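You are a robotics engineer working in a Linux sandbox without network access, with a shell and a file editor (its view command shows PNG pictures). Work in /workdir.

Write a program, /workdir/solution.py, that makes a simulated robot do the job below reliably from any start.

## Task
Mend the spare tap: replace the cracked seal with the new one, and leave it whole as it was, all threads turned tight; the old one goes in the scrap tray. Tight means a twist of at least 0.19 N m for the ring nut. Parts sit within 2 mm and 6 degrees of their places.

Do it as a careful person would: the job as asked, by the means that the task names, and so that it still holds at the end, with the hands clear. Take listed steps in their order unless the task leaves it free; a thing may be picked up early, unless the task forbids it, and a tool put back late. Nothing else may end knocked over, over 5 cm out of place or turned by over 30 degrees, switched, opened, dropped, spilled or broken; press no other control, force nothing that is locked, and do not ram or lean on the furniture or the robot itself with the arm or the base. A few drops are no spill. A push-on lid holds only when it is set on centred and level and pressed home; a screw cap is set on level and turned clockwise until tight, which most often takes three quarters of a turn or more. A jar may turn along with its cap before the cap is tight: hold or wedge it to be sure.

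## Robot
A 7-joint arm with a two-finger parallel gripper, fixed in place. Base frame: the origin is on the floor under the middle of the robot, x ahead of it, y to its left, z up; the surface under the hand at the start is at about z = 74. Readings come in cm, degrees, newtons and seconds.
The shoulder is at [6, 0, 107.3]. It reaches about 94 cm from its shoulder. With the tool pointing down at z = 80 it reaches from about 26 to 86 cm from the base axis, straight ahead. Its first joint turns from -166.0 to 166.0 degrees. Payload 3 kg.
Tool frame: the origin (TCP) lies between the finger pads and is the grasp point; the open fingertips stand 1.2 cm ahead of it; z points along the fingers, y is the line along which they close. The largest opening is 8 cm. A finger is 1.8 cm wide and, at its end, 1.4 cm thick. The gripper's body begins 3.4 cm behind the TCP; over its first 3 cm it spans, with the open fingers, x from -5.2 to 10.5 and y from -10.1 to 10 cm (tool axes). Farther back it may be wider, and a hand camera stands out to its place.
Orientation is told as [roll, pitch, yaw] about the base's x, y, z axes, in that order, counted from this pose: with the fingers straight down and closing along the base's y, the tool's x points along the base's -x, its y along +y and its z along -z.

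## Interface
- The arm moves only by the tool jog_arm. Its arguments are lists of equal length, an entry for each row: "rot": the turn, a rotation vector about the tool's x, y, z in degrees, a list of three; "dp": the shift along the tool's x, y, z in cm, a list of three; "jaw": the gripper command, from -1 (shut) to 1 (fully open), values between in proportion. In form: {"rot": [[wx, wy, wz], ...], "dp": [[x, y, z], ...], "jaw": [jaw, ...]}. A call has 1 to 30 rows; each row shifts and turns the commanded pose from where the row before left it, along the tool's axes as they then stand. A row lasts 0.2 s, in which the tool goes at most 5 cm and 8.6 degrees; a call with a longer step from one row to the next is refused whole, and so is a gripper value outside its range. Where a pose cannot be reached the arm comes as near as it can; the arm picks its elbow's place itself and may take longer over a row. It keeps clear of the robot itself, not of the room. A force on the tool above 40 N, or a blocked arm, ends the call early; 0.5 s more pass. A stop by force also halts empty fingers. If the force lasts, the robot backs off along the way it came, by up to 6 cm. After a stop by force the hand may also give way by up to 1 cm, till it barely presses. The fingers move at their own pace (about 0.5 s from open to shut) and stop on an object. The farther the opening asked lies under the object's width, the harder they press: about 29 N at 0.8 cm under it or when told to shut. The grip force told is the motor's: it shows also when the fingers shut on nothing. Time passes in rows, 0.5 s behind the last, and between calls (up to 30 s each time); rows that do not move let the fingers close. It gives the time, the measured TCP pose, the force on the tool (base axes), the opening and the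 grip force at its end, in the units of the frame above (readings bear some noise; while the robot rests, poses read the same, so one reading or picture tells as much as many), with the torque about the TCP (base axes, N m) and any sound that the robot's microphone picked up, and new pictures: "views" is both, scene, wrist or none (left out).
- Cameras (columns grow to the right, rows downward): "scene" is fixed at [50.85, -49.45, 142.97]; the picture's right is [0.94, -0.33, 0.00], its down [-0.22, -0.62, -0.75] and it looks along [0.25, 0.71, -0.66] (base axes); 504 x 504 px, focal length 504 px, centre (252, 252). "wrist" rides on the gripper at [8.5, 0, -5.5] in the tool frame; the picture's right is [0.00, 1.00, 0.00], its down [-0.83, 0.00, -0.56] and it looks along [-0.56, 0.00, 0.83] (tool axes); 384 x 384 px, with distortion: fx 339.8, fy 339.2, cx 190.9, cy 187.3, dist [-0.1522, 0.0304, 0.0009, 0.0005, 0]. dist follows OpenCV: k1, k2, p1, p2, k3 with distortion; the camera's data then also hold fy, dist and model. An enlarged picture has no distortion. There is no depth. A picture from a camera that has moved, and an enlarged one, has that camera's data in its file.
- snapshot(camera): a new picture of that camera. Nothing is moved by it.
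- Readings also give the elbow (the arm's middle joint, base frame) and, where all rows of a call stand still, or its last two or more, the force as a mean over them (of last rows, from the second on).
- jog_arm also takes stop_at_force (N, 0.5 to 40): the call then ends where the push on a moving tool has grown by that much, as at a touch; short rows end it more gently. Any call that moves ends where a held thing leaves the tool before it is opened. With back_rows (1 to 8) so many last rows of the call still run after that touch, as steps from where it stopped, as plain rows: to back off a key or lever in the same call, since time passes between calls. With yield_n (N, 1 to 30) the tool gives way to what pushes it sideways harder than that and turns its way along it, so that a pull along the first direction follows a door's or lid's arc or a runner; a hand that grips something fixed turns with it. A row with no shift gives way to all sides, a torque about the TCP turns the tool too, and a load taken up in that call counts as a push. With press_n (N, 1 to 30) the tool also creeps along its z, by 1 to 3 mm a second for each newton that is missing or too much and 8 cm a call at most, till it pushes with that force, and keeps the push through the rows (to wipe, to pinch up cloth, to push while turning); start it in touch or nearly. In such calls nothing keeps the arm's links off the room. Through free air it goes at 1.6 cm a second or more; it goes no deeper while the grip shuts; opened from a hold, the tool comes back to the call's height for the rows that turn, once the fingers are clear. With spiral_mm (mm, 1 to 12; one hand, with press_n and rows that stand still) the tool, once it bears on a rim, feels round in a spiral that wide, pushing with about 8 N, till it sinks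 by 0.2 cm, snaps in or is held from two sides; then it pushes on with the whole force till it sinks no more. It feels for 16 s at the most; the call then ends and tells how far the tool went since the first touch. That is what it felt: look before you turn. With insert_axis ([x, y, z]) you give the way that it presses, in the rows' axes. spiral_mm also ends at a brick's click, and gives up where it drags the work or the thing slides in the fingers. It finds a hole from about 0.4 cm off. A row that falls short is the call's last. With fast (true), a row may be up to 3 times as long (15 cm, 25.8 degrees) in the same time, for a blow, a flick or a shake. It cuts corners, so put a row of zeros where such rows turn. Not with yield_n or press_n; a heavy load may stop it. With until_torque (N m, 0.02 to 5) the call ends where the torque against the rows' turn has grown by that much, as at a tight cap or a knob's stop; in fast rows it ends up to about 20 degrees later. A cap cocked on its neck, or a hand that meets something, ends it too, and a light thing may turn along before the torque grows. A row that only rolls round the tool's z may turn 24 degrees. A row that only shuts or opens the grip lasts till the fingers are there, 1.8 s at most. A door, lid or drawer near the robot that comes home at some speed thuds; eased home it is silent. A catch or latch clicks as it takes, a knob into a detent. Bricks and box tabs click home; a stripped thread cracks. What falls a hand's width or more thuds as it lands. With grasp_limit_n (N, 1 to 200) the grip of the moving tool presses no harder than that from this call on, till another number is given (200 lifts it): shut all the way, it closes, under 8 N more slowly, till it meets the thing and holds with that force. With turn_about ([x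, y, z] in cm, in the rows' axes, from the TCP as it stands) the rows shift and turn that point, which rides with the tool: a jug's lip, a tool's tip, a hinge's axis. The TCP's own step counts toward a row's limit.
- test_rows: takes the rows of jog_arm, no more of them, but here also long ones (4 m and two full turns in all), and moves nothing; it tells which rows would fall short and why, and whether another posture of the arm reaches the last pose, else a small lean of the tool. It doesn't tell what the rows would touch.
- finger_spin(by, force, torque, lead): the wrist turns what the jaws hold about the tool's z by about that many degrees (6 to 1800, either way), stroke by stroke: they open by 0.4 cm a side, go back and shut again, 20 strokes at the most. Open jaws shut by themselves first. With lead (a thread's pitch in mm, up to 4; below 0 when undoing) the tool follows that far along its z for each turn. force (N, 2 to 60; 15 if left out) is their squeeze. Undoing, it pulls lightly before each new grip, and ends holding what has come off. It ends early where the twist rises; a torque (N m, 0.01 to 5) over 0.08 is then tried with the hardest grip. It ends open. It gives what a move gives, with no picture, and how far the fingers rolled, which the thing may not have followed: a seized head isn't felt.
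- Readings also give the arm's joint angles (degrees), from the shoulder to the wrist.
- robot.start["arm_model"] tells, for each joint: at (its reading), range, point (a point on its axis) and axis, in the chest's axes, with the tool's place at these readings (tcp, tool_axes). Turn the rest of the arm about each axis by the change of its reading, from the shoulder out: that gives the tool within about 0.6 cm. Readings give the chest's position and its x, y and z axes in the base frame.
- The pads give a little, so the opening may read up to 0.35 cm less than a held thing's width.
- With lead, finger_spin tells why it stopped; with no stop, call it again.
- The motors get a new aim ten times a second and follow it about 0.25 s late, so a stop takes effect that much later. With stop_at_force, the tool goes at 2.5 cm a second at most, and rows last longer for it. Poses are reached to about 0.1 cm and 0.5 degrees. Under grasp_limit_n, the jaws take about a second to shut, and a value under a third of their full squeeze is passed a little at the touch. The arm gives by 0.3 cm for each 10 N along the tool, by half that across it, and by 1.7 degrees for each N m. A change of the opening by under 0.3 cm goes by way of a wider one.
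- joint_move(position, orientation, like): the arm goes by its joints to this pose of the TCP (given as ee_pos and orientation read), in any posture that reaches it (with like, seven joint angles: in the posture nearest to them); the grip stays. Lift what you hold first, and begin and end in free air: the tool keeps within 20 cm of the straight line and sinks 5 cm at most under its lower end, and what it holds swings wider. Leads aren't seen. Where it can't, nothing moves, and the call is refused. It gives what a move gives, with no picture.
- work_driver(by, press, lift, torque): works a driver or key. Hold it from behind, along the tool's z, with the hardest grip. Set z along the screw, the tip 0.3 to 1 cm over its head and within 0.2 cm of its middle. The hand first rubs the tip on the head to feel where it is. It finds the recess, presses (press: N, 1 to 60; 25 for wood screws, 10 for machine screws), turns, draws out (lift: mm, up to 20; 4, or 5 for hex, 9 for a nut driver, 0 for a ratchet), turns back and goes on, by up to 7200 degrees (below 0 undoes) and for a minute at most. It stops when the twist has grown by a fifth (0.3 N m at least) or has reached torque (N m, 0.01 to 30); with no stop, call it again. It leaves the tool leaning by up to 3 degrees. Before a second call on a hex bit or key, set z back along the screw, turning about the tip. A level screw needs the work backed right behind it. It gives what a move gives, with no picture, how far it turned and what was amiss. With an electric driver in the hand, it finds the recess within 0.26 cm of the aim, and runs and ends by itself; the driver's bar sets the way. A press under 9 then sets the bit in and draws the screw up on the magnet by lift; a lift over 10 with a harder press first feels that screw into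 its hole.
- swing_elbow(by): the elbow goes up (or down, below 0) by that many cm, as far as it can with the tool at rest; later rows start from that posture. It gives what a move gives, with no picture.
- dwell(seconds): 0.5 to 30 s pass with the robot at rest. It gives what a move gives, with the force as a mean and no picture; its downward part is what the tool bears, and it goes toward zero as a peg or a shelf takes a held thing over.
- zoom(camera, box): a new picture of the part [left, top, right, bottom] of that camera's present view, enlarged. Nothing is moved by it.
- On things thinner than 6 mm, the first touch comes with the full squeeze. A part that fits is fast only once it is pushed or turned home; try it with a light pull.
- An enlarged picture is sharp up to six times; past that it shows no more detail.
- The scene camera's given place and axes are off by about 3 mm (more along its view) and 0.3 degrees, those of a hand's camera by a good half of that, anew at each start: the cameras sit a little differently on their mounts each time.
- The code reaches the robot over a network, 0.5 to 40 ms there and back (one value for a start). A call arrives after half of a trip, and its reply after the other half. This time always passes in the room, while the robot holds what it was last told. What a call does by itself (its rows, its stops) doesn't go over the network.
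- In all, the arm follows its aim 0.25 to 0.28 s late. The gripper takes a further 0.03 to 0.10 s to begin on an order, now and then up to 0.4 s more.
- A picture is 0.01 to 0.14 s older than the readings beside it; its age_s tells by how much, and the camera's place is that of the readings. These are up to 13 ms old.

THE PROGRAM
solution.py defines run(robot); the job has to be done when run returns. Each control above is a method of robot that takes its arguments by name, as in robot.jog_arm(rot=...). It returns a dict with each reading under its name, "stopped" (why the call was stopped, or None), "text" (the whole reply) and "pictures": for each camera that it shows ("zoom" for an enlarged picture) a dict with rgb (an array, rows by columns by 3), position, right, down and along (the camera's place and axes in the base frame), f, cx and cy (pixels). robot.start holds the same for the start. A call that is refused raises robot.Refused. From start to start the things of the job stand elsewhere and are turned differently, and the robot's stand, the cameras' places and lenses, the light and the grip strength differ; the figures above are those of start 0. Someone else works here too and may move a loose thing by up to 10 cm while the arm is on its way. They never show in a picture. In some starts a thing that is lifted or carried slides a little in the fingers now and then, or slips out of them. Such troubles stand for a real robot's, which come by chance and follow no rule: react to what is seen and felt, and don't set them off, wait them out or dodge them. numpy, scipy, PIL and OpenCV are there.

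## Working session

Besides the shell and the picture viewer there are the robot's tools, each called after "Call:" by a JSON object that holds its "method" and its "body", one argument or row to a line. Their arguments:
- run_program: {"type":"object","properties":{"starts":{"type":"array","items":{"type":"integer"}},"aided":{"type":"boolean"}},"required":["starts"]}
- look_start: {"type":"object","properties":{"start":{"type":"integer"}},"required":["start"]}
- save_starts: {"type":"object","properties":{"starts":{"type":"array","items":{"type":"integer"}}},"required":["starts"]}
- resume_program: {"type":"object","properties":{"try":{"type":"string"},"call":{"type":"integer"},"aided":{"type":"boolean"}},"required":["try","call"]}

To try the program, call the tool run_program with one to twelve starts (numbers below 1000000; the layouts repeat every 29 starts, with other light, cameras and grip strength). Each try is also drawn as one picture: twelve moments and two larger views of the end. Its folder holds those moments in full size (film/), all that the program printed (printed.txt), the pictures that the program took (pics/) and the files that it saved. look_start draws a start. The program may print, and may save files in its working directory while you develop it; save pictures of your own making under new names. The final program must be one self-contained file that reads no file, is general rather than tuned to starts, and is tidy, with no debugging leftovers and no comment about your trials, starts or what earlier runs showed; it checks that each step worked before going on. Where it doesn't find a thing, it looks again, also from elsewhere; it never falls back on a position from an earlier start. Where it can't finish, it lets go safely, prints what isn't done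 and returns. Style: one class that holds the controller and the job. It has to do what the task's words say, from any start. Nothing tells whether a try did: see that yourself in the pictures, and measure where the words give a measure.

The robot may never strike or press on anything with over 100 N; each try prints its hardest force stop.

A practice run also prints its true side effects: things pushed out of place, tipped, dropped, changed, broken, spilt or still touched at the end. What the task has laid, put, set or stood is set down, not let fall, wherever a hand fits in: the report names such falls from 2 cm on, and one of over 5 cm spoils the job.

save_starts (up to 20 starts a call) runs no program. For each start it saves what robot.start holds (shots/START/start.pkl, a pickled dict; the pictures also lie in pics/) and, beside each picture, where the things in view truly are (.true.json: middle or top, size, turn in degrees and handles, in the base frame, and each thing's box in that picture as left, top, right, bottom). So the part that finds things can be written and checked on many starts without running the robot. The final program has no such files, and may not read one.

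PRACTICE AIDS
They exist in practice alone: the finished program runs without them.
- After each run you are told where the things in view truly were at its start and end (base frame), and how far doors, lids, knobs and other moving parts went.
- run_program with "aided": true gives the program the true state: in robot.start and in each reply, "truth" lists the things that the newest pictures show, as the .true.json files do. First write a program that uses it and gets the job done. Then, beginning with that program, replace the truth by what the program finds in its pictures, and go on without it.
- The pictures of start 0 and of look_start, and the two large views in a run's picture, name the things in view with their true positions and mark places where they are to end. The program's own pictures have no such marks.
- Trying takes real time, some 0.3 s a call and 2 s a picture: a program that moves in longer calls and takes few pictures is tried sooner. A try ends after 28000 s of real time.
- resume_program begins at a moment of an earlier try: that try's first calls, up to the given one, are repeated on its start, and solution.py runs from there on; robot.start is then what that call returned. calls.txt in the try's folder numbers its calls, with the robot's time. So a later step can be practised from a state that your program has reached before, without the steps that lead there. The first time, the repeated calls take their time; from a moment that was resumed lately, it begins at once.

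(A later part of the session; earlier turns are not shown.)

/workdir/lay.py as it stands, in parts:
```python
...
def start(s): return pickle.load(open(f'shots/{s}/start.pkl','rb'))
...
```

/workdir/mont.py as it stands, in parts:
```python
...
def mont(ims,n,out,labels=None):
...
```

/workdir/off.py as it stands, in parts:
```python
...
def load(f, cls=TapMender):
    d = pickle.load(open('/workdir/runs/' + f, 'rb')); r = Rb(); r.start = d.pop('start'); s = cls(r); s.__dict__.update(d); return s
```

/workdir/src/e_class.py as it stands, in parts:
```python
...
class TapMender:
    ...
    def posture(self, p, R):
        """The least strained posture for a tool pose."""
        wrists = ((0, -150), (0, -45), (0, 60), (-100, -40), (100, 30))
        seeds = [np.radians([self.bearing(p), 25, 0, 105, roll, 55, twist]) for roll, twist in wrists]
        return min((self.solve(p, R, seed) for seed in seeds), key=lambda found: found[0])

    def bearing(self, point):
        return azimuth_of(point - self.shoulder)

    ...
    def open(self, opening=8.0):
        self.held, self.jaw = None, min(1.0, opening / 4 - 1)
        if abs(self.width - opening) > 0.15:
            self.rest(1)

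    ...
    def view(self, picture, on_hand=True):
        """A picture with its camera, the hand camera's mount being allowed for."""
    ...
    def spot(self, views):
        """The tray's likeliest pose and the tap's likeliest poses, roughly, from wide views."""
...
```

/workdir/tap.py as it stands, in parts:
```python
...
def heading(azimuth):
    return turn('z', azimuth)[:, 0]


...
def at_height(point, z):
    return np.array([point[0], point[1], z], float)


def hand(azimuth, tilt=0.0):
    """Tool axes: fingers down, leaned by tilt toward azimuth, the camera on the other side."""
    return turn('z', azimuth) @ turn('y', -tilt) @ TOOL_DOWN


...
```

```bash
cd /workdir && ls runs/035_start36 runs/035_start36/pics; cat runs/035_start36/calls.txt | cut -c1-220; cat runs/035_start36/printed.txt; cat src/dev.py; cat build.sh res.sh lg.sh rl.sh sv.py off.py
```

```text
runs/035_start36:
calls.txt
film
film.png
log.txt
pics
printed.txt
solution.py
st00_0.pkl
st00_16.pkl
st00_24.pkl
st00_34.pkl
st00_6.pkl
st01_34.pkl
v001.pkl
v002.pkl
v003.pkl
v004.pkl
v005.pkl
v006.pkl
v007.pkl

runs/035_start36/pics:
000_scene.json
000_scene.png
000_wrist.json
000_wrist.png
001_scene.json
001_scene.png
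002_wrist.json
002_wrist.png
008_scene.json
008_scene.png
009_wrist.json
009_wrist.png
013_wrist.json
013_wrist.png
019_scene.json
019_scene.png
020_wrist.json
020_wrist.png
022_wrist.json
022_wrist.png
027_scene.json
027_scene.png
028_wrist.json
028_wrist.png
032_wrist.json
032_wrist.png
1 0.0 s snapshot
2 0.0 s snapshot
3 6.3 s jog_arm
4 7.1 s jog_arm
5 7.2 s snapshot
6 7.2 s snapshot
7 10.8 s jog_arm
8 11.9 s jog_arm
9 11.9 s snapshot
10 13.0 s jog_arm
11 13.8 s jog_arm
12 13.8 s snapshot
13 13.8 s snapshot
14 15.9 s jog_arm
15 15.9 s snapshot
16 17.3 s jog_arm
17 18.1 s jog_arm
18 18.1 s snapshot
19 18.2 s snapshot
20 20.0 s jog_arm
21 21.1 s jog_arm
22 21.1 s snapshot
23 22.2 s jog_arm
24 23.1 s jog_arm
Trying to find the tap: the arm cannot reach its place
Trying to find the tap: the arm cannot reach its place
Trying to find the tap: the arm cannot reach its place
Trying to find the tap: the arm cannot reach its place
Not done: find the tap; look the table over; take off the lever; take off the cover; take off the nut; take off the spout; put the old seal in the tray; fit the new seal; put back the spout; put back the nut; put back the cover; put back the lever


# ================= dev instrumentation (never part of the final file)
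import pickle as _pk, time as _tm
from PIL import Image as _Im
np.set_printoptions(precision=2, suppress=True, linewidth=200)
_S = dict(n=0, me=None, log=open('log.txt', 'w'), depth=0)
def L(*a):
    me = _S['me']
    print('%6.1f' % (me.reply['time_s'] if me else 0), ' ' * _S['depth'], *a, file=_S['log'], flush=True)
_fit = fit_outline
def fit_outline(views, edges, pose, frame, spread):
    out, share = _fit(views, edges, pose, frame, spread)
    if edges is DOT: return out, share
    v = views[0]; _S['k'] = _S.get('k', 0) + 1
    im = cv2.resize(v['rgb'], None, fx=1.5, fy=1.5, interpolation=cv2.INTER_CUBIC); px, n, sh = outline_pixels(v, edges, out)
    for u in px[sh]: cv2.circle(im, tuple(((u + .5) * 1.5 - .5).round().astype(int).tolist()), 1, (255, 255, 0), -1)
    _Im.fromarray(im).save('o%03d.jpg' % _S['k'], quality=88)
    L('fit o%03d v%s' % (_S['k'], v.get('id')), len(edges), out[0], 'az %.1f lean %.1f share %.2f' % (azimuth_of(out[1][:, 0]), lean_of(out[1]), share))
    return out, share
_pol = polish
def polish(views, edges, pose, spread):
    score, out = _pol(views, edges, pose, spread)
    _S.setdefault('pol', []).append('%.2f/%.0f' % (score, lean_of(out[1])))
    return score, out
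_bm = best_match
def best_match(name, views, *a):
    _S['pol'] = []; out = _bm(name, views, *a)
    if out:
        for v in views:
            _S['k'] = _S.get('k', 0) + 1
            im = cv2.resize(v['rgb'], None, fx=1.5, fy=1.5, interpolation=cv2.INTER_CUBIC); px, n, sh = outline_pixels(v, SHAPES[name], out)
            for u in px[sh]: cv2.circle(im, tuple(((u + .5) * 1.5 - .5).round().astype(int).tolist()), 1, (255, 255, 0), -1)
            _Im.fromarray(im).save('o%03d.jpg' % _S['k'], quality=88)
    L('match', name, [v.get('id') for v in views], ' '.join(_S['pol']), 'o%03d' % _S['k'] if out else '')
    return out
NAMES = {'lever': 'tap lever', 'cover': 'cover ring', 'nut': 'ring nut', 'spout': 'tap spout', 'glide ring': 'glide ring', 'old seal': 'cracked seal', 'new seal': 'new seal', 'body': 'tap body', 'tray': 'scrap'}
class Counter:
    def __init__(s, r): s._r = r; s.n = 0; s.start = r.start; s.Refused = r.Refused
    def __getattr__(s, k):
        f = getattr(s._r, k)
        def g(**a):
            s.n += 1; return f(**a)
        return g
RESUME = None   # (state file) written at the start of each step
LAST = 99; VERBOSE = False; PATCH = lambda s: None
class Dev(TapMender):
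    def __init__(s, robot):
        s.truth = {}; s.first = 0
        if RESUME:
            d = _pk.load(open(RESUME, 'rb')); new = robot.start; robot = Counter(robot); robot.start = d.pop('start'); robot.n = d.pop('ncall')
            super().__init__(robot); _S['me'] = s; s.__dict__.update(d); s.read(new if 'ee_pos' in new else s.reply); PATCH(s)
        else:
            super().__init__(Counter(robot)); _S['me'] = s
    def steps(s):
        def w(i, f):
            done = []
            def g():
                if not done:
                    done.append(1); _S['i'] = i; s.save(i)
                f()
            return g
        return [(t, w(i, f)) for i, (t, f) in enumerate(super().steps())][s.first:LAST + 1]
    def save(s, i):
        d = {k: v for k, v in s.__dict__.items() if k not in ('robot', 'calibration')}; d.update(first=i, ncall=s.robot.n, start=s.robot.start)
        _pk.dump(d, open('st%02d_%d.pkl' % (i, s.robot.n), 'wb'))
    def read(s, reply):
        new = reply is not getattr(s, 'reply', None)
        super().read(reply)
        t = reply.get('truth')
        if t is not None:
            for x in (t.get('things', t) if isinstance(t, dict) else t): s.truth[x['name']] = x
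        if new and reply.get('stopped'): L('STOP', s.p, reply['contact_force'], reply['torque'], s.width, reply['stopped'][:70])
        if new and reply.get('sound'): L('SOUND', reply['sound'])
    def work(s):
        try: super().work()
        finally: s.save(_S['i'] + 1)
    def hand_view(s, reply, kind):
        t = reply.get('truth')
        if t is not None:
            for x in (t.get('things', t) if isinstance(t, dict) else t): s.truth[x['name']] = x
        v = super().hand_view(reply, kind); _S['n'] += 1; v['id'] = _S['n']
        _pk.dump(dict(v, tcp=s.p, R=s.R, poses=dict(s.poses), held=s.held, in_hand=s.in_hand, table=s.table, truth=dict(s.truth), mount=s.mount), open('v%03d.pkl' % _S['n'], 'wb'))
        return v
    def settle(s, p, R, within=0.05):
        n = s.robot.n; e = []
        mv = s.move
        def m2(*a, **k):
            mv(*a, **k); e.append((s.p - p).round(2).tolist())
        s.move = m2; e0 = (s.p - p).round(2).tolist()
        try: super().settle(p, R, within)
        finally: del s.move
        if e and VERBOSE: L('settle', e0, e)
    def tr(s, name):
        x = s.truth.get(NAMES[name])
        return '' if not x else 'TRUE %s yaw %s tilt %s %s' % (x.get('centre', x.get('top')), x['yaw'], x.get('tilt'), x.get('foot_top_z', ''))
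def _wrap(name, after):
    f = getattr(TapMender, name)
    def g(s, *a, **k):
        t0 = _tm.process_time(); _S['depth'] += 1
        try: r = f(s, *a, **k)
        except Exception as e:
            L('!!', name, repr(e)[:120]); raise
        finally: _S['depth'] -= 1
        m = after(s, r, *a, **k)
        if m is not None: L(name, m, '[%.1fs]' % (_tm.process_time() - t0) if _tm.process_time() - t0 > 1.5 and name not in ('take_off', 'put_on') else '')
        return r
    setattr(Dev, name, g)
_P = lambda p: '%s az %.1f' % (p[0], azimuth_of(p[1][:, 0]))
_H = lambda s: '%s pitch %.1f w %.2f' % (s.in_hand[0], np.degrees(np.arctan2(s.in_hand[1][0, 2], -s.in_hand[1][2, 2])), s.width)
_Q = lambda s: np.degrees(s.joints).round().astype(int).tolist()
def _map(s, r):
    h = s.heights(); im = np.stack([np.clip(h * 12, 0, 255), s.bare * 90, (h > 0) * 120], -1).astype(np.uint8)
    for p, R in s.kept_free: im[cells(hand_points(8) @ R.T + p)] = 255
    _Im.fromarray(im[::-1, ::-1]).save('map%03d.png' % _S['n'])
    return [(p.round(1).tolist(), round(wrap(azimuth_of(R[:, 2]) - s.bearing(p)))) for p, R in s.kept_free]
for _n, _a in dict(
    calibrate=lambda s, r: 'mount %s table %.2f n %d rms %.2f offset %s body %s %s' % (s.mount, s.table, (len(s.calibration.fun) - 7) // 4, np.std(s.calibration.fun), s.offset, _P(s.poses['body']), s.tr('body')),
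    plan_room=_map, parking_place=lambda s, r: (_map(s, r) and None, _P(r), 'clear %.1f' % s.clearance(*s.tool_for(r)))[1:],
    inspect_tap=lambda s, r, *a: _P(s.poses['body']) + ' ' + s.tr('body'),
    confirm=lambda s, r, n: '%s %s %s %s' % (n, r, _P(s.poses[n]), s.tr(n)),
    hunt=lambda s, r, n: '%s %s %s' % (n, _P(s.poses[n]), s.tr(n)),
    seen_on_tap=lambda s, r, n: '%s %s %s dz %.2f %s' % (n, r, _P(s.poses[n]), s.poses[n][0][2] - s.seat(n)[0][2], s.tr(n)),
    grasp=lambda s, r, n, p, R, w: '%s err %s F %s %s q %s clear %.1f' % (n, s.p - p, s.reply['contact_force'], _H(s), _Q(s), s.clearance(p, R, s.opening(n), w)),
    measure_hold=lambda s, r, **k: '%s %s %s -> %s %s' % (s.held, k, _H(s), s.held_pose()[0], s.tr(s.held)),
    lower_onto_tap=lambda s, r, *a: '%s F %s q %s' % (s.held_pose()[0], s.reply['contact_force'], _Q(s)),
    press_home=lambda s, r, *a: '%s F %s' % (s.held_pose()[0], s.reply['contact_force']),
    give_way=lambda s, r: '%s %s F %s' % (r, s.p, s.reply.get('mean force')),
    turn_nut=lambda s, r, a, f, **k: '%.0f z %.2f tcp %s F %s T %s q3 %d' % (a, s.poses['nut'][0][2], s.p, s.reply['contact_force'], s.reply['torque'][2], _Q(s)[2]),
    nut_is_free=lambda s, r: r, follow_tray=lambda s, r: '%.1f %s %s' % (r, _P(s.poses['tray']), s.tr('tray')),
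    swing_over=lambda s, r, *a: None if r else 'FAILED', release=lambda s, r, *a: '%s %s' % (r, s.poses[r][0]),
    new_things=lambda s, r, v: 'v%d %s' % (v['id'], [x.round(1).tolist() for x in r]),
    examine=lambda s, r, n, sp, *a: '%s %s %s %s lean %.0f %s' % (n, sp, r, _P(s.poses[n]), lean_of(s.poses[n][1]), s.tr(n)),
    caught_on_tap=lambda s, r, n, v: '%s %s %s lean %.0f %s' % (n, r, _P(s.poses[n]), lean_of(s.poses[n][1]), s.tr(n)),
    seize=lambda s, r, n, p, R: '%s w %.2f tcp %s F %s q %s' % (n, s.width, s.p, s.reply['contact_force'], _Q(s)),
    turn_over=lambda s, r, n: n, topple=lambda s, r, n: n, move_aside=lambda s, r, n: n, lay_out=lambda s, r, *a: '%s' % s.p, fetch_glide_ring=lambda s, r: '',
    dress_spout=lambda s, r: '%s %s' % (s.dressed, s.tr('glide ring')), squeeze=lambda s, r, f: '%s w %.2f' % (f, s.width) if VERBOSE else None,
    take_off=lambda s, r, n: n + ' =====', put_on=lambda s, r, n: n + ' =====', scrap_old_seal=lambda s, r: '=====', fit_new_seal=lambda s, r: '=====', clear_hand=lambda s, r: s.save(_S['i']) or '',
).items(): _wrap(_n, _a)
def run(robot):
    Dev(robot).work()
#!/bin/bash
cd /workdir; cat src/a_head.py src/b_geom.py src/c_vision.py src/d_parts.py src/e_class.py > tap.py
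if [ "$1" = dev ]; then cat tap.py src/dev.py $2 > solution.py; else cp tap.py solution.py; fi
python3 -m pyflakes tap.py 2>/dev/null; python3 -c "import ast;ast.parse(open('/workdir/solution.py').read())"
#!/bin/bash
# res.sh statefile [LAST] [extra]
cd /workdir; echo "RESUME='/workdir/runs/$1'; LAST=${2:-99}; VERBOSE=${V:-False}" > tmp/x.py; [ -n "$3" ] && cat $3 >> tmp/x.py; ./build.sh dev tmp/x.py
#!/bin/bash
# lg.sh run from to
awk -v a=$2 -v b=$3 '$1>=a && $1<=b' runs/$1/log.txt | grep -v -e turn_nut -e settle | cut -c1-${4:-190}
#!/bin/bash
# rl.sh run from [n] : recovery log
awk -v a=$2 '$1>=a' runs/$1/log.txt | grep -v -e ' fit o' -e '!! take_off' -e '!! put_on' -e clear_hand -e inspect_tap -e turn_nut -e parking_place -e release -e measure_hold -e ' hunt ' -e 'changed by as much' -e seen_on_tap -e give_way -e nut_is -e ' grasp ' | sed -E 's/  +/ /g; s/\[[0-9.]+s\]//' | cut -c1-175 | head -n ${3:-60}
import sys,pickle,cv2,numpy as np
from mont import mont
from PIL import Image
# sv.py ncols size run:v12 run:o13 ...
n,S=int(sys.argv[1]),int(sys.argv[2]);ims=[];lab=[]
for a in sys.argv[3:]:
    r,ks=a.split(':')
    for k in ks.split(','):
        im=pickle.load(open(f'runs/{r}/v{int(k[1:]):03d}.pkl','rb'))['rgb'] if k[0]=='v' else np.array(Image.open(f'runs/{r}/o{int(k[1:]):03d}.jpg'))
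        ims.append(cv2.resize(im,(S,S),interpolation=cv2.INTER_AREA));lab.append(r+':'+k)
mont(ims,n,'tmp/a.png',lab)
import pickle, numpy as np, tap
from tap import *
np.set_printoptions(precision=2, suppress=True, linewidth=200)
class Rb: 
    Refused = KeyError
def load(f, cls=TapMender):
    d = pickle.load(open('/workdir/runs/' + f, 'rb')); r = Rb(); r.start = d.pop('start'); s = cls(r); s.__dict__.update(d); return s
```

View /workdir/runs/035_start36/film.png

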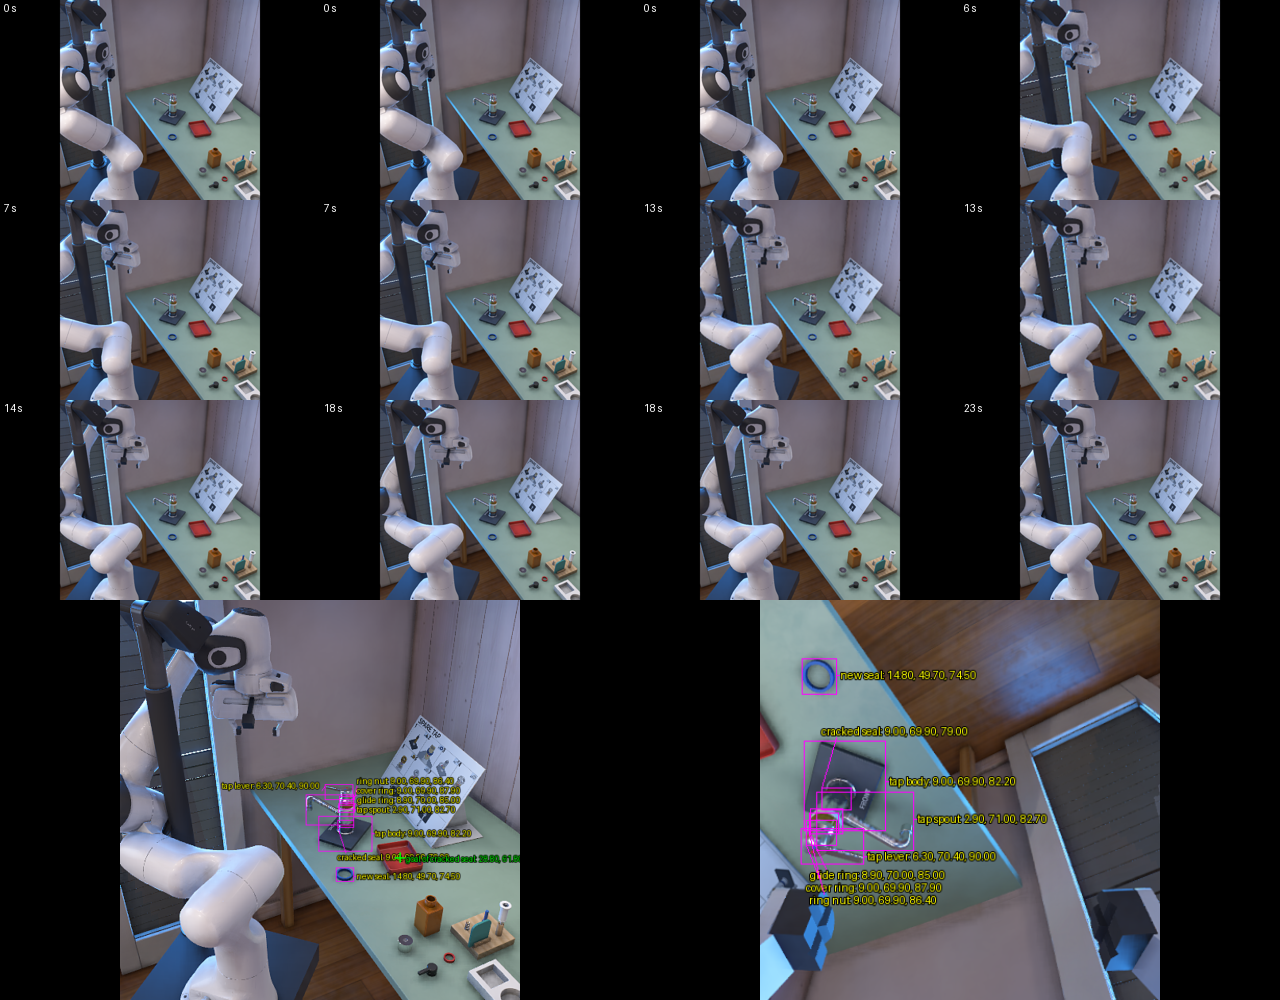

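```bash
cd /workdir && cat > tmp/t.py <<'E'
from off import *
import json
from PIL import Image
s = load('035_start36/st00_0.pkl')
st = s.robot.start
views=[s.view(st['pictures']['scene'],on_hand=False), s.view(st['pictures']['wrist'])]
t,pl = s.spot(views)
print(t and t[0], [(p[0], s.bearing(p[0])) for p in pl], s.p, st['joint angles'], s.shoulder, np.degrees(s.limits))
for sw in (20,-5,-32):
    b=s.bearing(pl[0][0]); p=at_height(s.shoulder + 40 * heading(b + sw), s.table + 50); R=hand(b+0.9*sw)
    print(sw, p, s.posture(p,R))
E
PYTHONPATH=. python3 tmp/t.py; cat mont.py; python3 - <<'E'
import sys; sys.path.insert(0,'/workdir')
from mont import mont
import numpy as np, cv2
from PIL import Image
fs=['001_scene','002_wrist','009_wrist','013_wrist','020_wrist','022_wrist']
mont([cv2.resize(np.array(Image.open(f'/workdir/runs/035_start36/pics/{f}.png').convert('RGB')),(420,420)) for f in fs],3,'/workdir/tmp/a.png',fs)
E
```

```text
import pickle,sys,json,numpy as np
from PIL import Image, ImageDraw
def mont(ims,n,out,labels=None):
    w=max(i.shape[1] for i in ims);h=max(i.shape[0] for i in ims)
    r=(len(ims)+n-1)//n
    M=Image.new('RGB',(w*n,h*r))
    d=ImageDraw.Draw(M)
    for k,i in enumerate(ims):
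        M.paste(Image.fromarray(i),((k%n)*w,(k//n)*h))
        d.text(((k%n)*w+3,(k//n)*h+3),str(labels[k] if labels else k),fill=(255,255,0))
    M.save(out)
if __name__=='__main__':
    S=[pickle.load(open(f'shots/{s}/start.pkl','rb')) for s in range(20)]
    mont([s['pictures']['scene']['rgb'] for s in S[:9]],3,'tmp/sc0.png')
    mont([s['pictures']['scene']['rgb'] for s in S[9:18]],3,'tmp/sc1.png',list(range(9,18)))
    mont([s['pictures']['wrist']['rgb'] for s in S],5,'tmp/wr0.png')
    for s in range(20):
        t=json.load(open(f'shots/{s}/pics/000_scene.true.json'))['things']
        print(s,S[s]['ee_pos'],S[s]['orientation'],S[s]['pictures']['scene']['position'])
        for x in t: print('   ',x['name'],x.get('centre',x.get('top')),x['size'],x['yaw'],x.get('foot_top_z'))Traceback (most recent call last):
  File "/workdir/tmp/t.py", line 1, in <module>
    from off import *
  File "/workdir/off.py", line 1, in <module>
    import pickle, numpy as np, tap
  File "/workdir/tap.py", line 9, in <module>
    import cv2
ModuleNotFoundError: No module named 'cv2'
```

View /workdir/tmp/a.png

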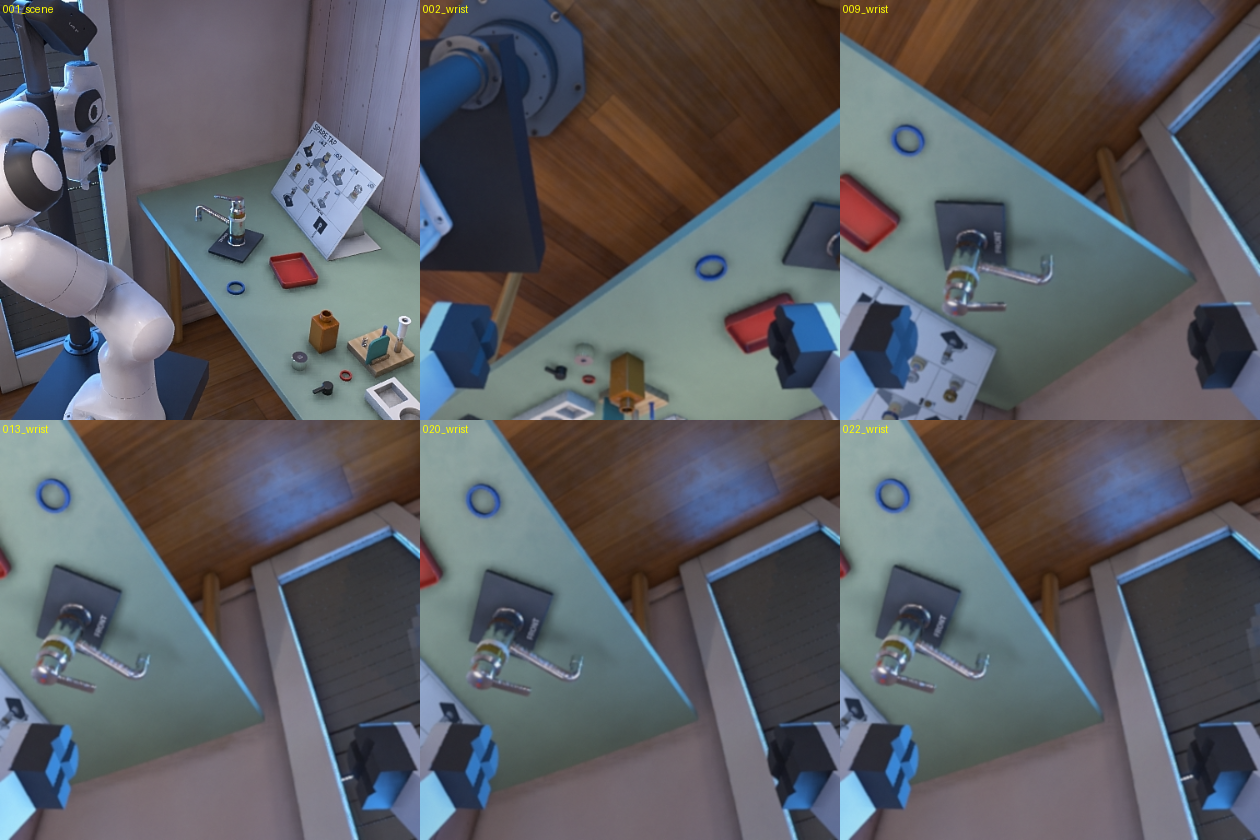

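```bash
cd /workdir && echo $PYTHONPATH; PYTHONPATH=.:$PYTHONPATH python3 tmp/t.py; for i in 6 16 24 34; do PYTHONPATH=.:$PYTHONPATH python3 -c "
from off import *
s=load('035_start36/st00_$i.pkl'); print(s.p, s.reply['joint angles'], s.reply['elbow'], s.reply['text'][:600])"; done; ls runs | grep -e start7$ -e start07
```

```text
[29. 61. 74.] [(array([ 8., 67., 74.]), np.float64(88.29069589306404)), (array([44., 80., 74.]), np.float64(64.59783210930046)), (array([ 0., 91., 74.]), np.float64(93.77145711072485)), (array([-7., 82., 74.]), np.float64(99.00634309220641))] [-18.43  36.68 112.33] [59.1, -38.3, 53.5, 130.8, 30.8, 76.5, 97.8] [  6.    -0.02 107.29] [[-164.  164.]
 [ -99.   99.]
 [-164.  164.]
 [   6.  174.]
 [-164.  164.]
 [ -33.  179.]
 [-209.  119.]]
20 [ -6.55  37.96 124.  ] (np.float64(0.022804810264988474), array([ 1.76, -0.5 ,  0.1 ,  2.13,  0.05,  1.51, -0.01]))
-5 [ 10.67  39.71 124.  ] (np.float64(0.0042042983177802504), array([ 1.41, -0.49,  0.03,  2.13,  0.02,  1.5 , -0.02]))
-32 [ 28.2   33.25 124.  ] (np.float64(0.0006978486631490014), array([ 0.98, -0.49,  0.  ,  2.13,  0.  ,  1.5 , -0.06]))
[ -9.14  37.76 121.53] [21.2, -67.5, 49.3, 120.0, 47.8, 109.5, -17.9] [-21.37, -4.3, 124.3] time_s: 7.1
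ee_pos: [-9.07, 37.73, 121.54]
orientation: [0.0, 0.2, 83.2]
contact_force: [-0.2, -1.1, -0.3]
mean force: [-0.18, -0.03, 0.4]
torque: [0.0, 0.02, 0.02]
width: 8.01
grasp_force: 0.0
joint angles: [21.2, -67.5, 49.3, 120.0, 47.8, 109.5, -17.9]
elbow: [-21.37, -4.3, 124.3]
joints allow a turn about the tool's z of: [150.0, 0.0]
chest position: [0.0, -0.02, 107.29]
chest axes: [[1.0, 0.0, 0.0], [0.0, 1.0, 0.0], [0.0, 0.0, 1.0]]
[ -5.39  38.03 124.05] [-12.3, -90.9, 36.1, 113.6, 62.3, 138.1, -62.6] [-23.98, 11.56, 113.16] time_s: 13.8
ee_pos: [-5.32, 37.99, 124.06]
orientation: [-0.1, -0.1, 104.5]
contact_force: [-0.2, 0.6, -0.1]
mean force: [-0.04, -0.08, -0.2]
torque: [0.02, 0.02, 0.0]
width: 8.01
grasp_force: 0.1
joint angles: [-12.3, -90.9, 36.1, 113.6, 62.3, 138.1, -62.6]
elbow: [-23.98, 11.56, 113.16]
joints allow a turn about the tool's z of: [30.0, 0.0]
chest position: [0.0, -0.02, 107.29]
chest axes: [[1.0, 0.0, 0.0], [0.0, 1.0, 0.0], [0.0, 0.0, 1.0]]
[ -3.72  38.11 124.08] [-17.7, -93.0, 34.0, 113.6, 63.3, 141.2, -65.3] [-23.21, 14.28, 112.44] time_s: 18.1
ee_pos: [-3.64, 38.08, 124.09]
orientation: [0.1, -0.2, 102.6]
contact_force: [0.6, -0.7, -0.6]
mean force: [0.02, 0.45, -0.57]
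torque: [0.01, 0.03, 0.02]
width: 8.01
grasp_force: 0.1
joint angles: [-17.7, -93.0, 34.0, 113.6, 63.3, 141.2, -65.3]
elbow: [-23.21, 14.28, 112.44]
joints allow a turn about the tool's z of: [0.0, 0.0]
chest position: [0.0, -0.02, 107.29]
chest axes: [[1.0, 0.0, 0.0], [0.0, 1.0, 0.0], [0.0, 0.0, 1.0]]
[ -5.44  38.26 124.02] [-11.7, -90.0, 36.8, 113.2, 62.0, 137.5, -62.5] [-23.83, 11.16, 113.83] time_s: 23.1
ee_pos: [-5.36, 38.23, 124.03]
orientation: [0.1, 0.1, 105.0]
contact_force: [-0.5, -0.6, -0.3]
mean force: [-0.26, -0.05, 0.28]
torque: [-0.01, 0.0, 0.01]
width: 8.01
grasp_force: 0.2
joint angles: [-11.7, -90.0, 36.8, 113.2, 62.0, 137.5, -62.5]
elbow: [-23.83, 11.16, 113.83]
joints allow a turn about the tool's z of: [30.0, 0.0]
chest position: [0.0, -0.02, 107.29]
chest axes: [[1.0, 0.0, 0.0], [0.0, 1.0, 0.0], [0.0, 0.0, 1.0]]
017_start7
021_start7
023_start7
025_start7
030_start7
034_start7
```

```bash
cd /workdir && head -8 runs/030_start7/log.txt | cut -c1-200; head -20 runs/030_start7/calls.txt; grep -c "swing_over FAILED" runs/03[0-5]*/log.txt | grep -v ':0'; grep -c "swing_over FAILED" runs/02[3-9]*/log.txt | grep -v ':0'; python3 -c "
from off import *
for f in ('030_start7/st00_0.pkl','035_start36/st00_0.pkl'):
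    s=load(f); st=s.robot.start; print(st['text'][:900]); print(st['pictures']['scene']['position'])
    views=[s.view(st['pictures']['scene'],on_hand=False), s.view(st['pictures']['wrist'])]
    t,pl = s.spot(views); print(pl[0][0], s.bearing(pl[0][0]))
"
```

```text
   0.0  swing_over FAILED 
  49.2  calibrate mount [ 0.08 -0.17  0.1   0.21 -0.06 -0.17] table 73.96 n 8 rms 0.98 offset [ 0.09  0.02 -0.01] body [ 9.12 69.96 73.96] az 170.4 TRUE [9.0, 69.9, 82.2] yaw -100.0 tilt 0 [74.0, 90.4
  49.2  fit o001 v15 89 [ 9.14 70.   73.96] az 170.4 lean 0.0 share 0.89
  49.2  plan_room [([8.7, 69.7, 79.3], -60), ([28.7, 61.9, 76.9], -45), ([14.5, 49.5, 75.6], -60)] [9.4s]
  67.3     fit o002 v16 89 [ 8.97 69.88 73.96] az 170.6 lean 0.0 share 0.97
  67.3    inspect_tap [ 9.12 69.96 73.96] az 170.6 TRUE [9.0, 69.9, 82.2] yaw -100.0 tilt 0 [74.0, 90.4] 
  67.3    fit o003 v17 124 [ 9.   69.95 88.76] az 170.8 lean 0.0 share 0.77
  67.3   seen_on_tap lever True [ 9.15 69.92 88.76] az 170.8 dz 0.00 TRUE [6.3, 70.4, 90.0] yaw -100.0 tilt 4 [88.3, 91.7] 
1 0.0 s snapshot
2 0.1 s snapshot
3 6.4 s jog_arm
4 7.6 s jog_arm
5 7.6 s snapshot
6 9.6 s joint_move
7 10.8 s jog_arm
8 10.8 s snapshot
9 12.5 s joint_move
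10 13.6 s jog_arm
11 13.7 s snapshot
12 13.7 s snapshot
13 17.9 s joint_move
14 19.1 s jog_arm
15 19.1 s zoom
16 20.0 s snapshot
17 22.7 s jog_arm
18 22.7 s zoom
19 26.7 s jog_arm
20 26.8 s zoom
runs/030_start27/log.txt:2
runs/030_start7/log.txt:1
runs/034_start7/log.txt:1
runs/035_start36/log.txt:10
runs/035_start40/log.txt:1
runs/023_start11/log.txt:1
runs/023_start7/log.txt:1
runs/025_start7/log.txt:1
time_s: 0.0
ee_pos: [-9.77, 47.52, 114.25]
orientation: [0.0, 0.0, 0.0]
contact_force: [0.9, -0.4, -0.5]
torque: [-0.01, 0.02, -0.01]
width: 8.01
grasp_force: 0.0
joint angles: [75.4, -12.4, 30.5, 119.9, 6.6, 71.0, 103.1]
elbow: [2.21, 1.15, 139.84]
chest position: [-0.01, 0.01, 107.29]
chest axes: [[1.0, 0.0, 0.0], [0.0, 1.0, 0.0], [0.0, 0.0, 1.0]]
[ 24.65   2.36 148.16]
[ 9. 69. 74.] 87.50179746171516
time_s: 0.0
ee_pos: [-18.43, 36.68, 112.33]
orientation: [0.0, 0.0, 0.0]
contact_force: [0.2, -0.8, 0.9]
torque: [0.0, -0.02, 0.03]
width: 8.01
grasp_force: 0.0
joint angles: [59.1, -38.3, 53.5, 130.8, 30.8, 76.5, 97.8]
elbow: [-7.88, -10.02, 135.1]
chest position: [0.0, -0.02, 107.29]
chest axes: [[1.0, 0.0, 0.0], [0.0, 1.0, 0.0], [0.0, 0.0, 1.0]]
[ 48.16 -71.98 181.73]
[ 8. 67. 74.] 88.29069589306404
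```

```bash
cd /workdir && python3 - <<'E'
import pickle,json,numpy as np
for s in range(29):
    S=pickle.load(open(f'shots/{s}/start.pkl','rb'))
    t=json.load(open(f'shots/{s}/pics/000_scene.true.json'))['things']
    b=[x for x in t if x['name']=='tap body']
    c=b[0].get('centre') if b else None
    print(s,S['ee_pos'],S['joint angles'],S['pictures']['scene']['position'],c, c and round(np.degrees(np.arctan2(c[1],c[0]-6))))
E
```

```text
0 [48.46, 19.59, 106.58] [24.4, -13.3, 0.3, 134.2, 0.1, 59.1, 24.7] [ 50.85 -49.45 142.97] [76.7, 27.7, 82.2] 21
1 [38.09, -6.85, 112.66] [-3.0, -42.6, -7.4, 148.5, -5.2, 73.9, -7.0] [ 34.16 -44.24 152.34] [66.1, 26.8, 82.2] 24
2 [39.22, -28.55, 104.15] [8.2, -24.6, -46.5, 140.8, -20.7, 58.4, -24.4] [ 41.   -69.44 138.98] [74.7, 8.5, 82.2] 7
3 [45.99, -6.92, 104.8] [-8.3, -23.2, -1.4, 146.3, -0.7, 56.9, -9.3] [  0.   -81.67 116.38] [64.4, 17.5, 82.2] 17
4 [35.72, 20.27, 113.79] [32.3, -36.2, 1.6, 142.9, 1.0, 73.2, 33.4] [  5.77 -92.57 196.31] [66.6, 19.5, 82.2] 18
5 [41.28, 25.49, 104.27] [35.2, -17.4, 0.7, 141.9, 0.2, 55.5, 35.7] [ 33.64 -78.69 158.6 ] [68.1, 20.6, 82.2] 18
6 [39.31, 26.14, 107.36] [37.4, -21.6, 0.7, 141.0, 0.3, 60.6, 37.9] [  9.69 -76.53 169.73] [76.6, 3.6, 82.2] 3
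7 [-9.77, 47.52, 114.25] [75.4, -12.4, 30.5, 119.9, 6.6, 71.0, 103.1] [ 24.65   2.36 148.16] [9.0, 69.9, 82.2] 88
8 [34.27, 34.35, 108.5] [50.3, -18.3, 0.2, 136.2, 0.1, 62.1, 50.5] [  5.    50.   135.38] [52.7, 45.8, 82.2] 44
9 [29.61, 39.78, 114.31] [58.7, -17.3, 0.6, 126.6, 0.2, 70.7, 59.2] [ 24.01 -38.96 156.2 ] [66.9, 21.6, 82.2] 20
10 [51.14, 19.42, 104.31] [23.1, -7.7, 0.2, 131.9, 0.0, 55.9, 23.3] [ 55.47 -65.48 130.51] [71.8, 10.5, 82.2] 9
11 [-13.51, 46.6, 108.28] [82.4, -8.9, 29.1, 125.7, 4.9, 62.2, 109.0] [ 78.58 -28.11 154.08] [16.8, 66.2, 82.2] 81
12 [51.64, 7.34, 103.99] [8.8, -12.5, 0.4, 137.5, 0.1, 55.0, 9.1] [ 45.89 -59.42 123.65] [70.2, 22.4, 82.2] 19
13 [43.43, -21.66, 109.71] [-7.4, -22.6, -20.7, 136.9, -8.6, 64.7, -22.9] [  5.19 -48.44 115.27] [71.4, 12.5, 82.2] 11
14 [39.59, 4.61, 110.94] [9.1, -39.7, -1.1, 149.5, -0.7, 70.2, 8.6] [ 17.71 -89.96 116.25] [59.8, 30.8, 82.2] 30
15 [39.92, -1.86, 111.54] [-2.1, -39.7, -0.9, 148.6, -0.6, 71.1, -2.6] [ -1.69  80.46 144.74] [56.5, 54.7, 82.2] 47
16 [43.74, -6.91, 105.73] [-9.0, -28.2, -1.3, 149.0, -0.7, 59.2, -9.8] [ -5.83 -40.48 106.62] [62.5, 17.0, 82.2] 17
17 [40.34, -10.63, 104.3] [-15.9, -32.0, -1.3, 154.2, -0.8, 57.8, -16.5] [ 19.99 -79.68 159.35] [76.2, 13.5, 82.2] 11
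18 [44.42, 4.05, 113.8] [4.2, -31.0, 1.5, 139.2, 0.8, 71.9, 5.3] [  33.79 -152.07  210.95] [68.8, 23.8, 82.2] 21
19 [33.11, 35.73, 113.98] [51.0, -19.7, 1.6, 129.3, 0.6, 70.4, 52.4] [-14.84 -59.09 154.01] [72.3, 11.5, 82.2] 10
20 [54.99, -4.66, 109.17] [-2.6, -10.4, -2.7, 127.3, -0.5, 63.1, -5.0] [ 14.38 -49.26 134.66] [65.6, 18.9, 82.2] 18
21 [37.02, -10.65, 109.73] [-7.4, -42.2, -10.0, 152.4, -7.2, 69.6, -12.3] [  -9.08 -118.4   187.32] [77.6, -2.5, 82.2] -2
22 [52.19, 19.96, 105.34] [23.1, -6.4, 0.3, 128.7, 0.0, 57.6, 23.4] [ -33.27 -130.72  212.62] [69.6, 19.3, 82.2] 17
23 [7.48, 47.37, 110.98] [63.5, -15.6, 22.9, 128.5, 6.6, 66.1, 82.9] [  47.72 -126.6   208.79] [38.8, 57.0, 82.2] 60
24 [36.11, 12.44, 109.35] [56.7, -48.3, -29.1, 152.3, -22.2, 73.4, 43.0] [ 50.93 -52.16 142.29] [63.4, 22.2, 82.2] 21
25 [20.77, 39.04, 108.37] [69.1, -23.3, 0.2, 140.9, 0.1, 62.3, 69.3] [-8.0000e-02 -7.5430e+01  1.5612e+02] [79.6, 28.3, 82.2] 21
26 [29.47, 47.59, 112.42] [62.0, -4.9, 1.7, 116.4, 0.2, 68.6, 63.7] [ -21.4  -143.91  211.51] [63.9, 22.0, 82.2] 21
27 [41.71, 1.48, 111.63] [0.9, -36.2, 1.2, 146.1, 0.8, 70.0, 1.6] [ 25.98 -64.06 112.52] [69.0, 18.7, 82.2] 17
28 [-6.32, 48.6, 113.94] [47.6, -17.4, 51.2, 119.8, 14.2, 71.8, 93.0] [ 51.99 -22.02 111.1 ] [23.5, 66.7, 82.2] 75
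```

```bash
cd /workdir && cat runs/035_start29/printed.txt; grep -n '!!' runs/035_start29/log.txt | cut -c1-150; grep -v -e ' fit o' runs/035_start29/log.txt | awk '$1>=130 && $1<=330' | sed -E 's/  +/ /g' | cut -c1-200
```

```text
Trying to take off the nut: the nut sticks on the tap
While emptying the hand: the nut sticks on the tap
Trying to put back the cover: the fingers shut to 0.0 cm instead of on the cover
Trying to put back the cover: the cover left the fingers
The tap is whole again with its new seal, and the old seal lies in the tray.
65: 244.7   !! take_off RuntimeError('the nut sticks on the tap')
202: 657.7    !! grasp RuntimeError('the fingers shut to 0.0 cm instead of on the cover')
203: 657.7   !! put_on RuntimeError('the fingers shut to 0.0 cm instead of on the cover')
218: 704.6    !! lower_onto_tap RuntimeError('the cover left the fingers')
219: 704.6   !! put_on RuntimeError('the cover left the fingers')
 133.4 grasp nut err [-0.01 0.03 -0.01] F [-3.7, 0.8, 1.7] [ 0.03 -0. 1.84] pitch 0.1 w 4.63 q [21, 52, 1, 68, -1, 60, -45] clear 11.5 
 139.4 turn_nut -240 z 85.63 tcp [76.79 27.8 87.49] F [-0.8, -0.1, 0.0] T 0.02 q3 22 
 146.2 turn_nut -240 z 85.73 tcp [76.71 27.78 87.51] F [-4.8, -3.4, 2.9] T 0.06 q3 23 
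 153.9 turn_nut -240 z 85.83 tcp [76.71 27.79 87.71] F [-3.0, 0.5, 2.0] T 0.04 q3 24 
 162.0 turn_nut -240 z 85.93 tcp [76.7 27.8 87.83] F [-4.1, -1.1, 0.2] T 0.0 q3 24 
 169.3 turn_nut -240 z 86.03 tcp [76.76 27.79 87.95] F [-2.4, -1.8, -0.9] T 0.04 q3 25 
 177.1 turn_nut -240 z 86.13 tcp [76.85 27.82 87.93] F [0.4, 0.2, 0.3] T 0.03 q3 26 
 184.3 turn_nut -240 z 86.23 tcp [76.75 27.8 88.07] F [-1.5, -3.9, -1.5] T 0.0 q3 25 
 192.2 turn_nut -240 z 86.33 tcp [76.78 27.8 88.25] F [1.5, 0.2, 0.6] T -0.05 q3 25 
 199.6 turn_nut -240 z 86.44 tcp [76.73 27.79 88.27] F [-3.7, 1.3, 0.0] T 0.03 q3 26 
 203.2 nut_is_free True 
 204.2 STOP [76.73 27.79 88.28] [-1.1, 0.9, -1.2] [0.01, 0.0, 0.02] 4.58 stopped in row 3: the force on the tool changed by as much as was aske
 210.8 give_way True [76.73 27.79 88.28] F [-0.43, 0.7, -2.56] 
 211.9 STOP [76.73 27.77 88.28] [-1.3, 0.2, -0.6] [-0.05, 0.03, 0.0] 4.58 stopped in row 3: the force on the tool changed by as much as was aske
 213.0 give_way False [76.73 27.77 88.28] F [-0.75, -0.73, -0.18] 
 214.1 STOP [76.73 27.77 88.29] [-2.8, -2.7, 0.2] [0.01, 0.09, -0.03] 4.58 stopped in row 3: the force on the tool changed by as much as was aske
 216.6 give_way True [76.73 27.77 88.29] F [0.7, -0.47, -0.22] 
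 217.6 STOP [76.73 27.77 88.29] [0.2, -0.1, -0.9] [-0.03, 0.02, 0.01] 4.58 stopped in row 3: the force on the tool changed by as much as was aske
 218.8 give_way False [76.73 27.77 88.29] F [0.52, 0.13, -0.09] 
 219.9 STOP [76.73 27.77 88.29] [0.0, 0.0, -1.5] [0.0, 0.03, -0.05] 4.58 stopped in row 3: the force on the tool changed by as much as was aske
 226.4 give_way True [76.73 27.77 88.29] F [0.06, -0.38, -2.86] 
 227.5 STOP [76.73 27.77 88.29] [-1.2, 0.1, -1.2] [-0.02, 0.07, -0.03] 4.58 stopped in row 3: the force on the tool changed by as much as was aske
 231.3 give_way True [76.73 27.77 88.29] F [-0.59, 0.09, -0.54] 
 232.4 STOP [76.73 27.77 88.29] [0.5, -0.7, -1.3] [0.0, 0.02, 0.0] 4.58 stopped in row 2: the force on the tool changed by as much as was aske
 236.2 give_way True [76.73 27.77 88.29] F [0.39, -0.32, -0.24] 
 237.2 STOP [76.73 27.77 88.3 ] [0.6, -0.3, -0.1] [0.0, 0.01, -0.01] 4.58 stopped in row 2: the force on the tool changed by as much as was aske
 241.1 give_way True [76.73 27.77 88.3 ] F [0.03, 0.78, -2.13] 
 242.2 STOP [76.73 27.77 88.3 ] [-1.1, -0.6, -2.2] [-0.01, 0.03, 0.01] 4.58 stopped in row 3: the force on the tool changed by as much as was aske
 244.7 give_way True [76.73 27.77 88.3 ] F [-0.8, -0.65, -0.7] 
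 244.7 !! take_off RuntimeError('the nut sticks on the tap')
 245.8 STOP [76.73 27.77 88.3 ] [-0.3, -0.8, -1.1] [0.04, 0.03, 0.02] 4.58 stopped in row 3: the force on the tool changed by as much as was aske
 248.2 give_way True [76.73 27.77 88.3 ] F [-0.17, -0.1, -0.43] 
 249.3 STOP [76.72 27.76 88.3 ] [0.9, -0.6, 0.1] [0.03, 0.04, -0.05] 4.58 stopped in row 3: the force on the tool changed by as much as was aske
 250.4 give_way False [76.72 27.76 88.3 ] F [0.23, -0.1, -0.06] 
 251.5 STOP [76.72 27.76 88.3 ] [0.1, 0.7, -0.5] [-0.03, 0.03, -0.03] 4.58 stopped in row 2: the force on the tool changed by as much as was aske
 252.6 give_way False [76.72 27.76 88.3 ] F [0.36, 0.0, -0.2] 
 253.6 STOP [76.72 27.75 88.3 ] [1.1, -0.7, -0.8] [-0.02, 0.02, -0.01] 4.58 stopped in row 2: the force on the tool changed by as much as was aske
 254.8 give_way False [76.72 27.75 88.3 ] F [0.45, 0.01, -0.08] 
 255.8 STOP [76.72 27.75 88.3 ] [0.5, 0.2, 0.9] [-0.04, -0.01, -0.03] 4.58 stopped in row 3: the force on the tool changed by as much as was aske
 258.9 clear_hand 
 264.3 inspect_tap [76.76 27.76 74. ] az -129.0 TRUE [76.7, 27.7, 82.2] yaw -39.0 tilt 0 [74.0, 90.4] 
 265.7 inspect_tap [76.77 27.79 74. ] az -129.1 TRUE [76.7, 27.7, 82.2] yaw -39.0 tilt 0 [74.0, 90.4] 
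 265.7 seen_on_tap nut True [76.79 27.79 86.43] az -129.1 dz 0.93 TRUE [76.7, 27.7, 87.3] yaw -50.0 tilt 0 [86.4, 88.1] 
 273.5 grasp nut err [-0.01 0.05 -0.02] F [-2.5, -0.1, 1.0] [ 0.04 -0. 1.83] pitch 0.0 w 4.64 q [21, 51, 1, 69, -1, 60, -44] clear 11.5 
 279.2 turn_nut -240 z 86.53 tcp [76.75 27.74 88.33] F [-4.2, 0.2, -0.6] T 0.01 q3 22 
 282.8 nut_is_free True 
 285.3 parking_place ('[58.77 7.79 74. ] az -173.3', 'clear 5.0') 
 292.1 measure_hold nut {} [ 0.06 -0.03 1.88] pitch -0.1 w 4.66 -> [59.01 7.74 79.5 ] TRUE [58.9, 7.7, 80.4] yaw -169.0 tilt 0 [79.5, 81.2] 
 297.4 STOP [58.71 7.72 75.87] [-0.2, -0.5, 0.0] [0.0, -0.01, 0.01] 4.66 stopped in row 9: the force on the tool changed by as much as was aske
 300.3 release nut [58.75 7.76 73.99] 
 300.3 confirm nut True [58.79 7.76 74. ] az -173.3 TRUE [58.7, 7.7, 74.8] yaw -169.0 tilt 0 [74.0, 75.7] 
 300.3 take_off nut ===== 
 307.4 inspect_tap [76.78 27.76 74. ] az -129.0 TRUE [76.7, 27.7, 82.2] yaw -39.0 tilt 0 [74.0, 90.4] 
 307.4 seen_on_tap spout True [76.72 27.68 79.61] az -129.8 dz 0.12 TRUE [72.7, 22.9, 82.6] yaw -39.0 tilt 2 [79.0, 86.1] 
 326.3 grasp spout err [ 0.07 -0.03 0.05] F [0.0, -0.4, -0.4] [ 3.76 -0. 5.04] pitch 15.6 w 1.87 q [-15, 50, 38, 96, -35, 32, -194] clear 12.5 
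```

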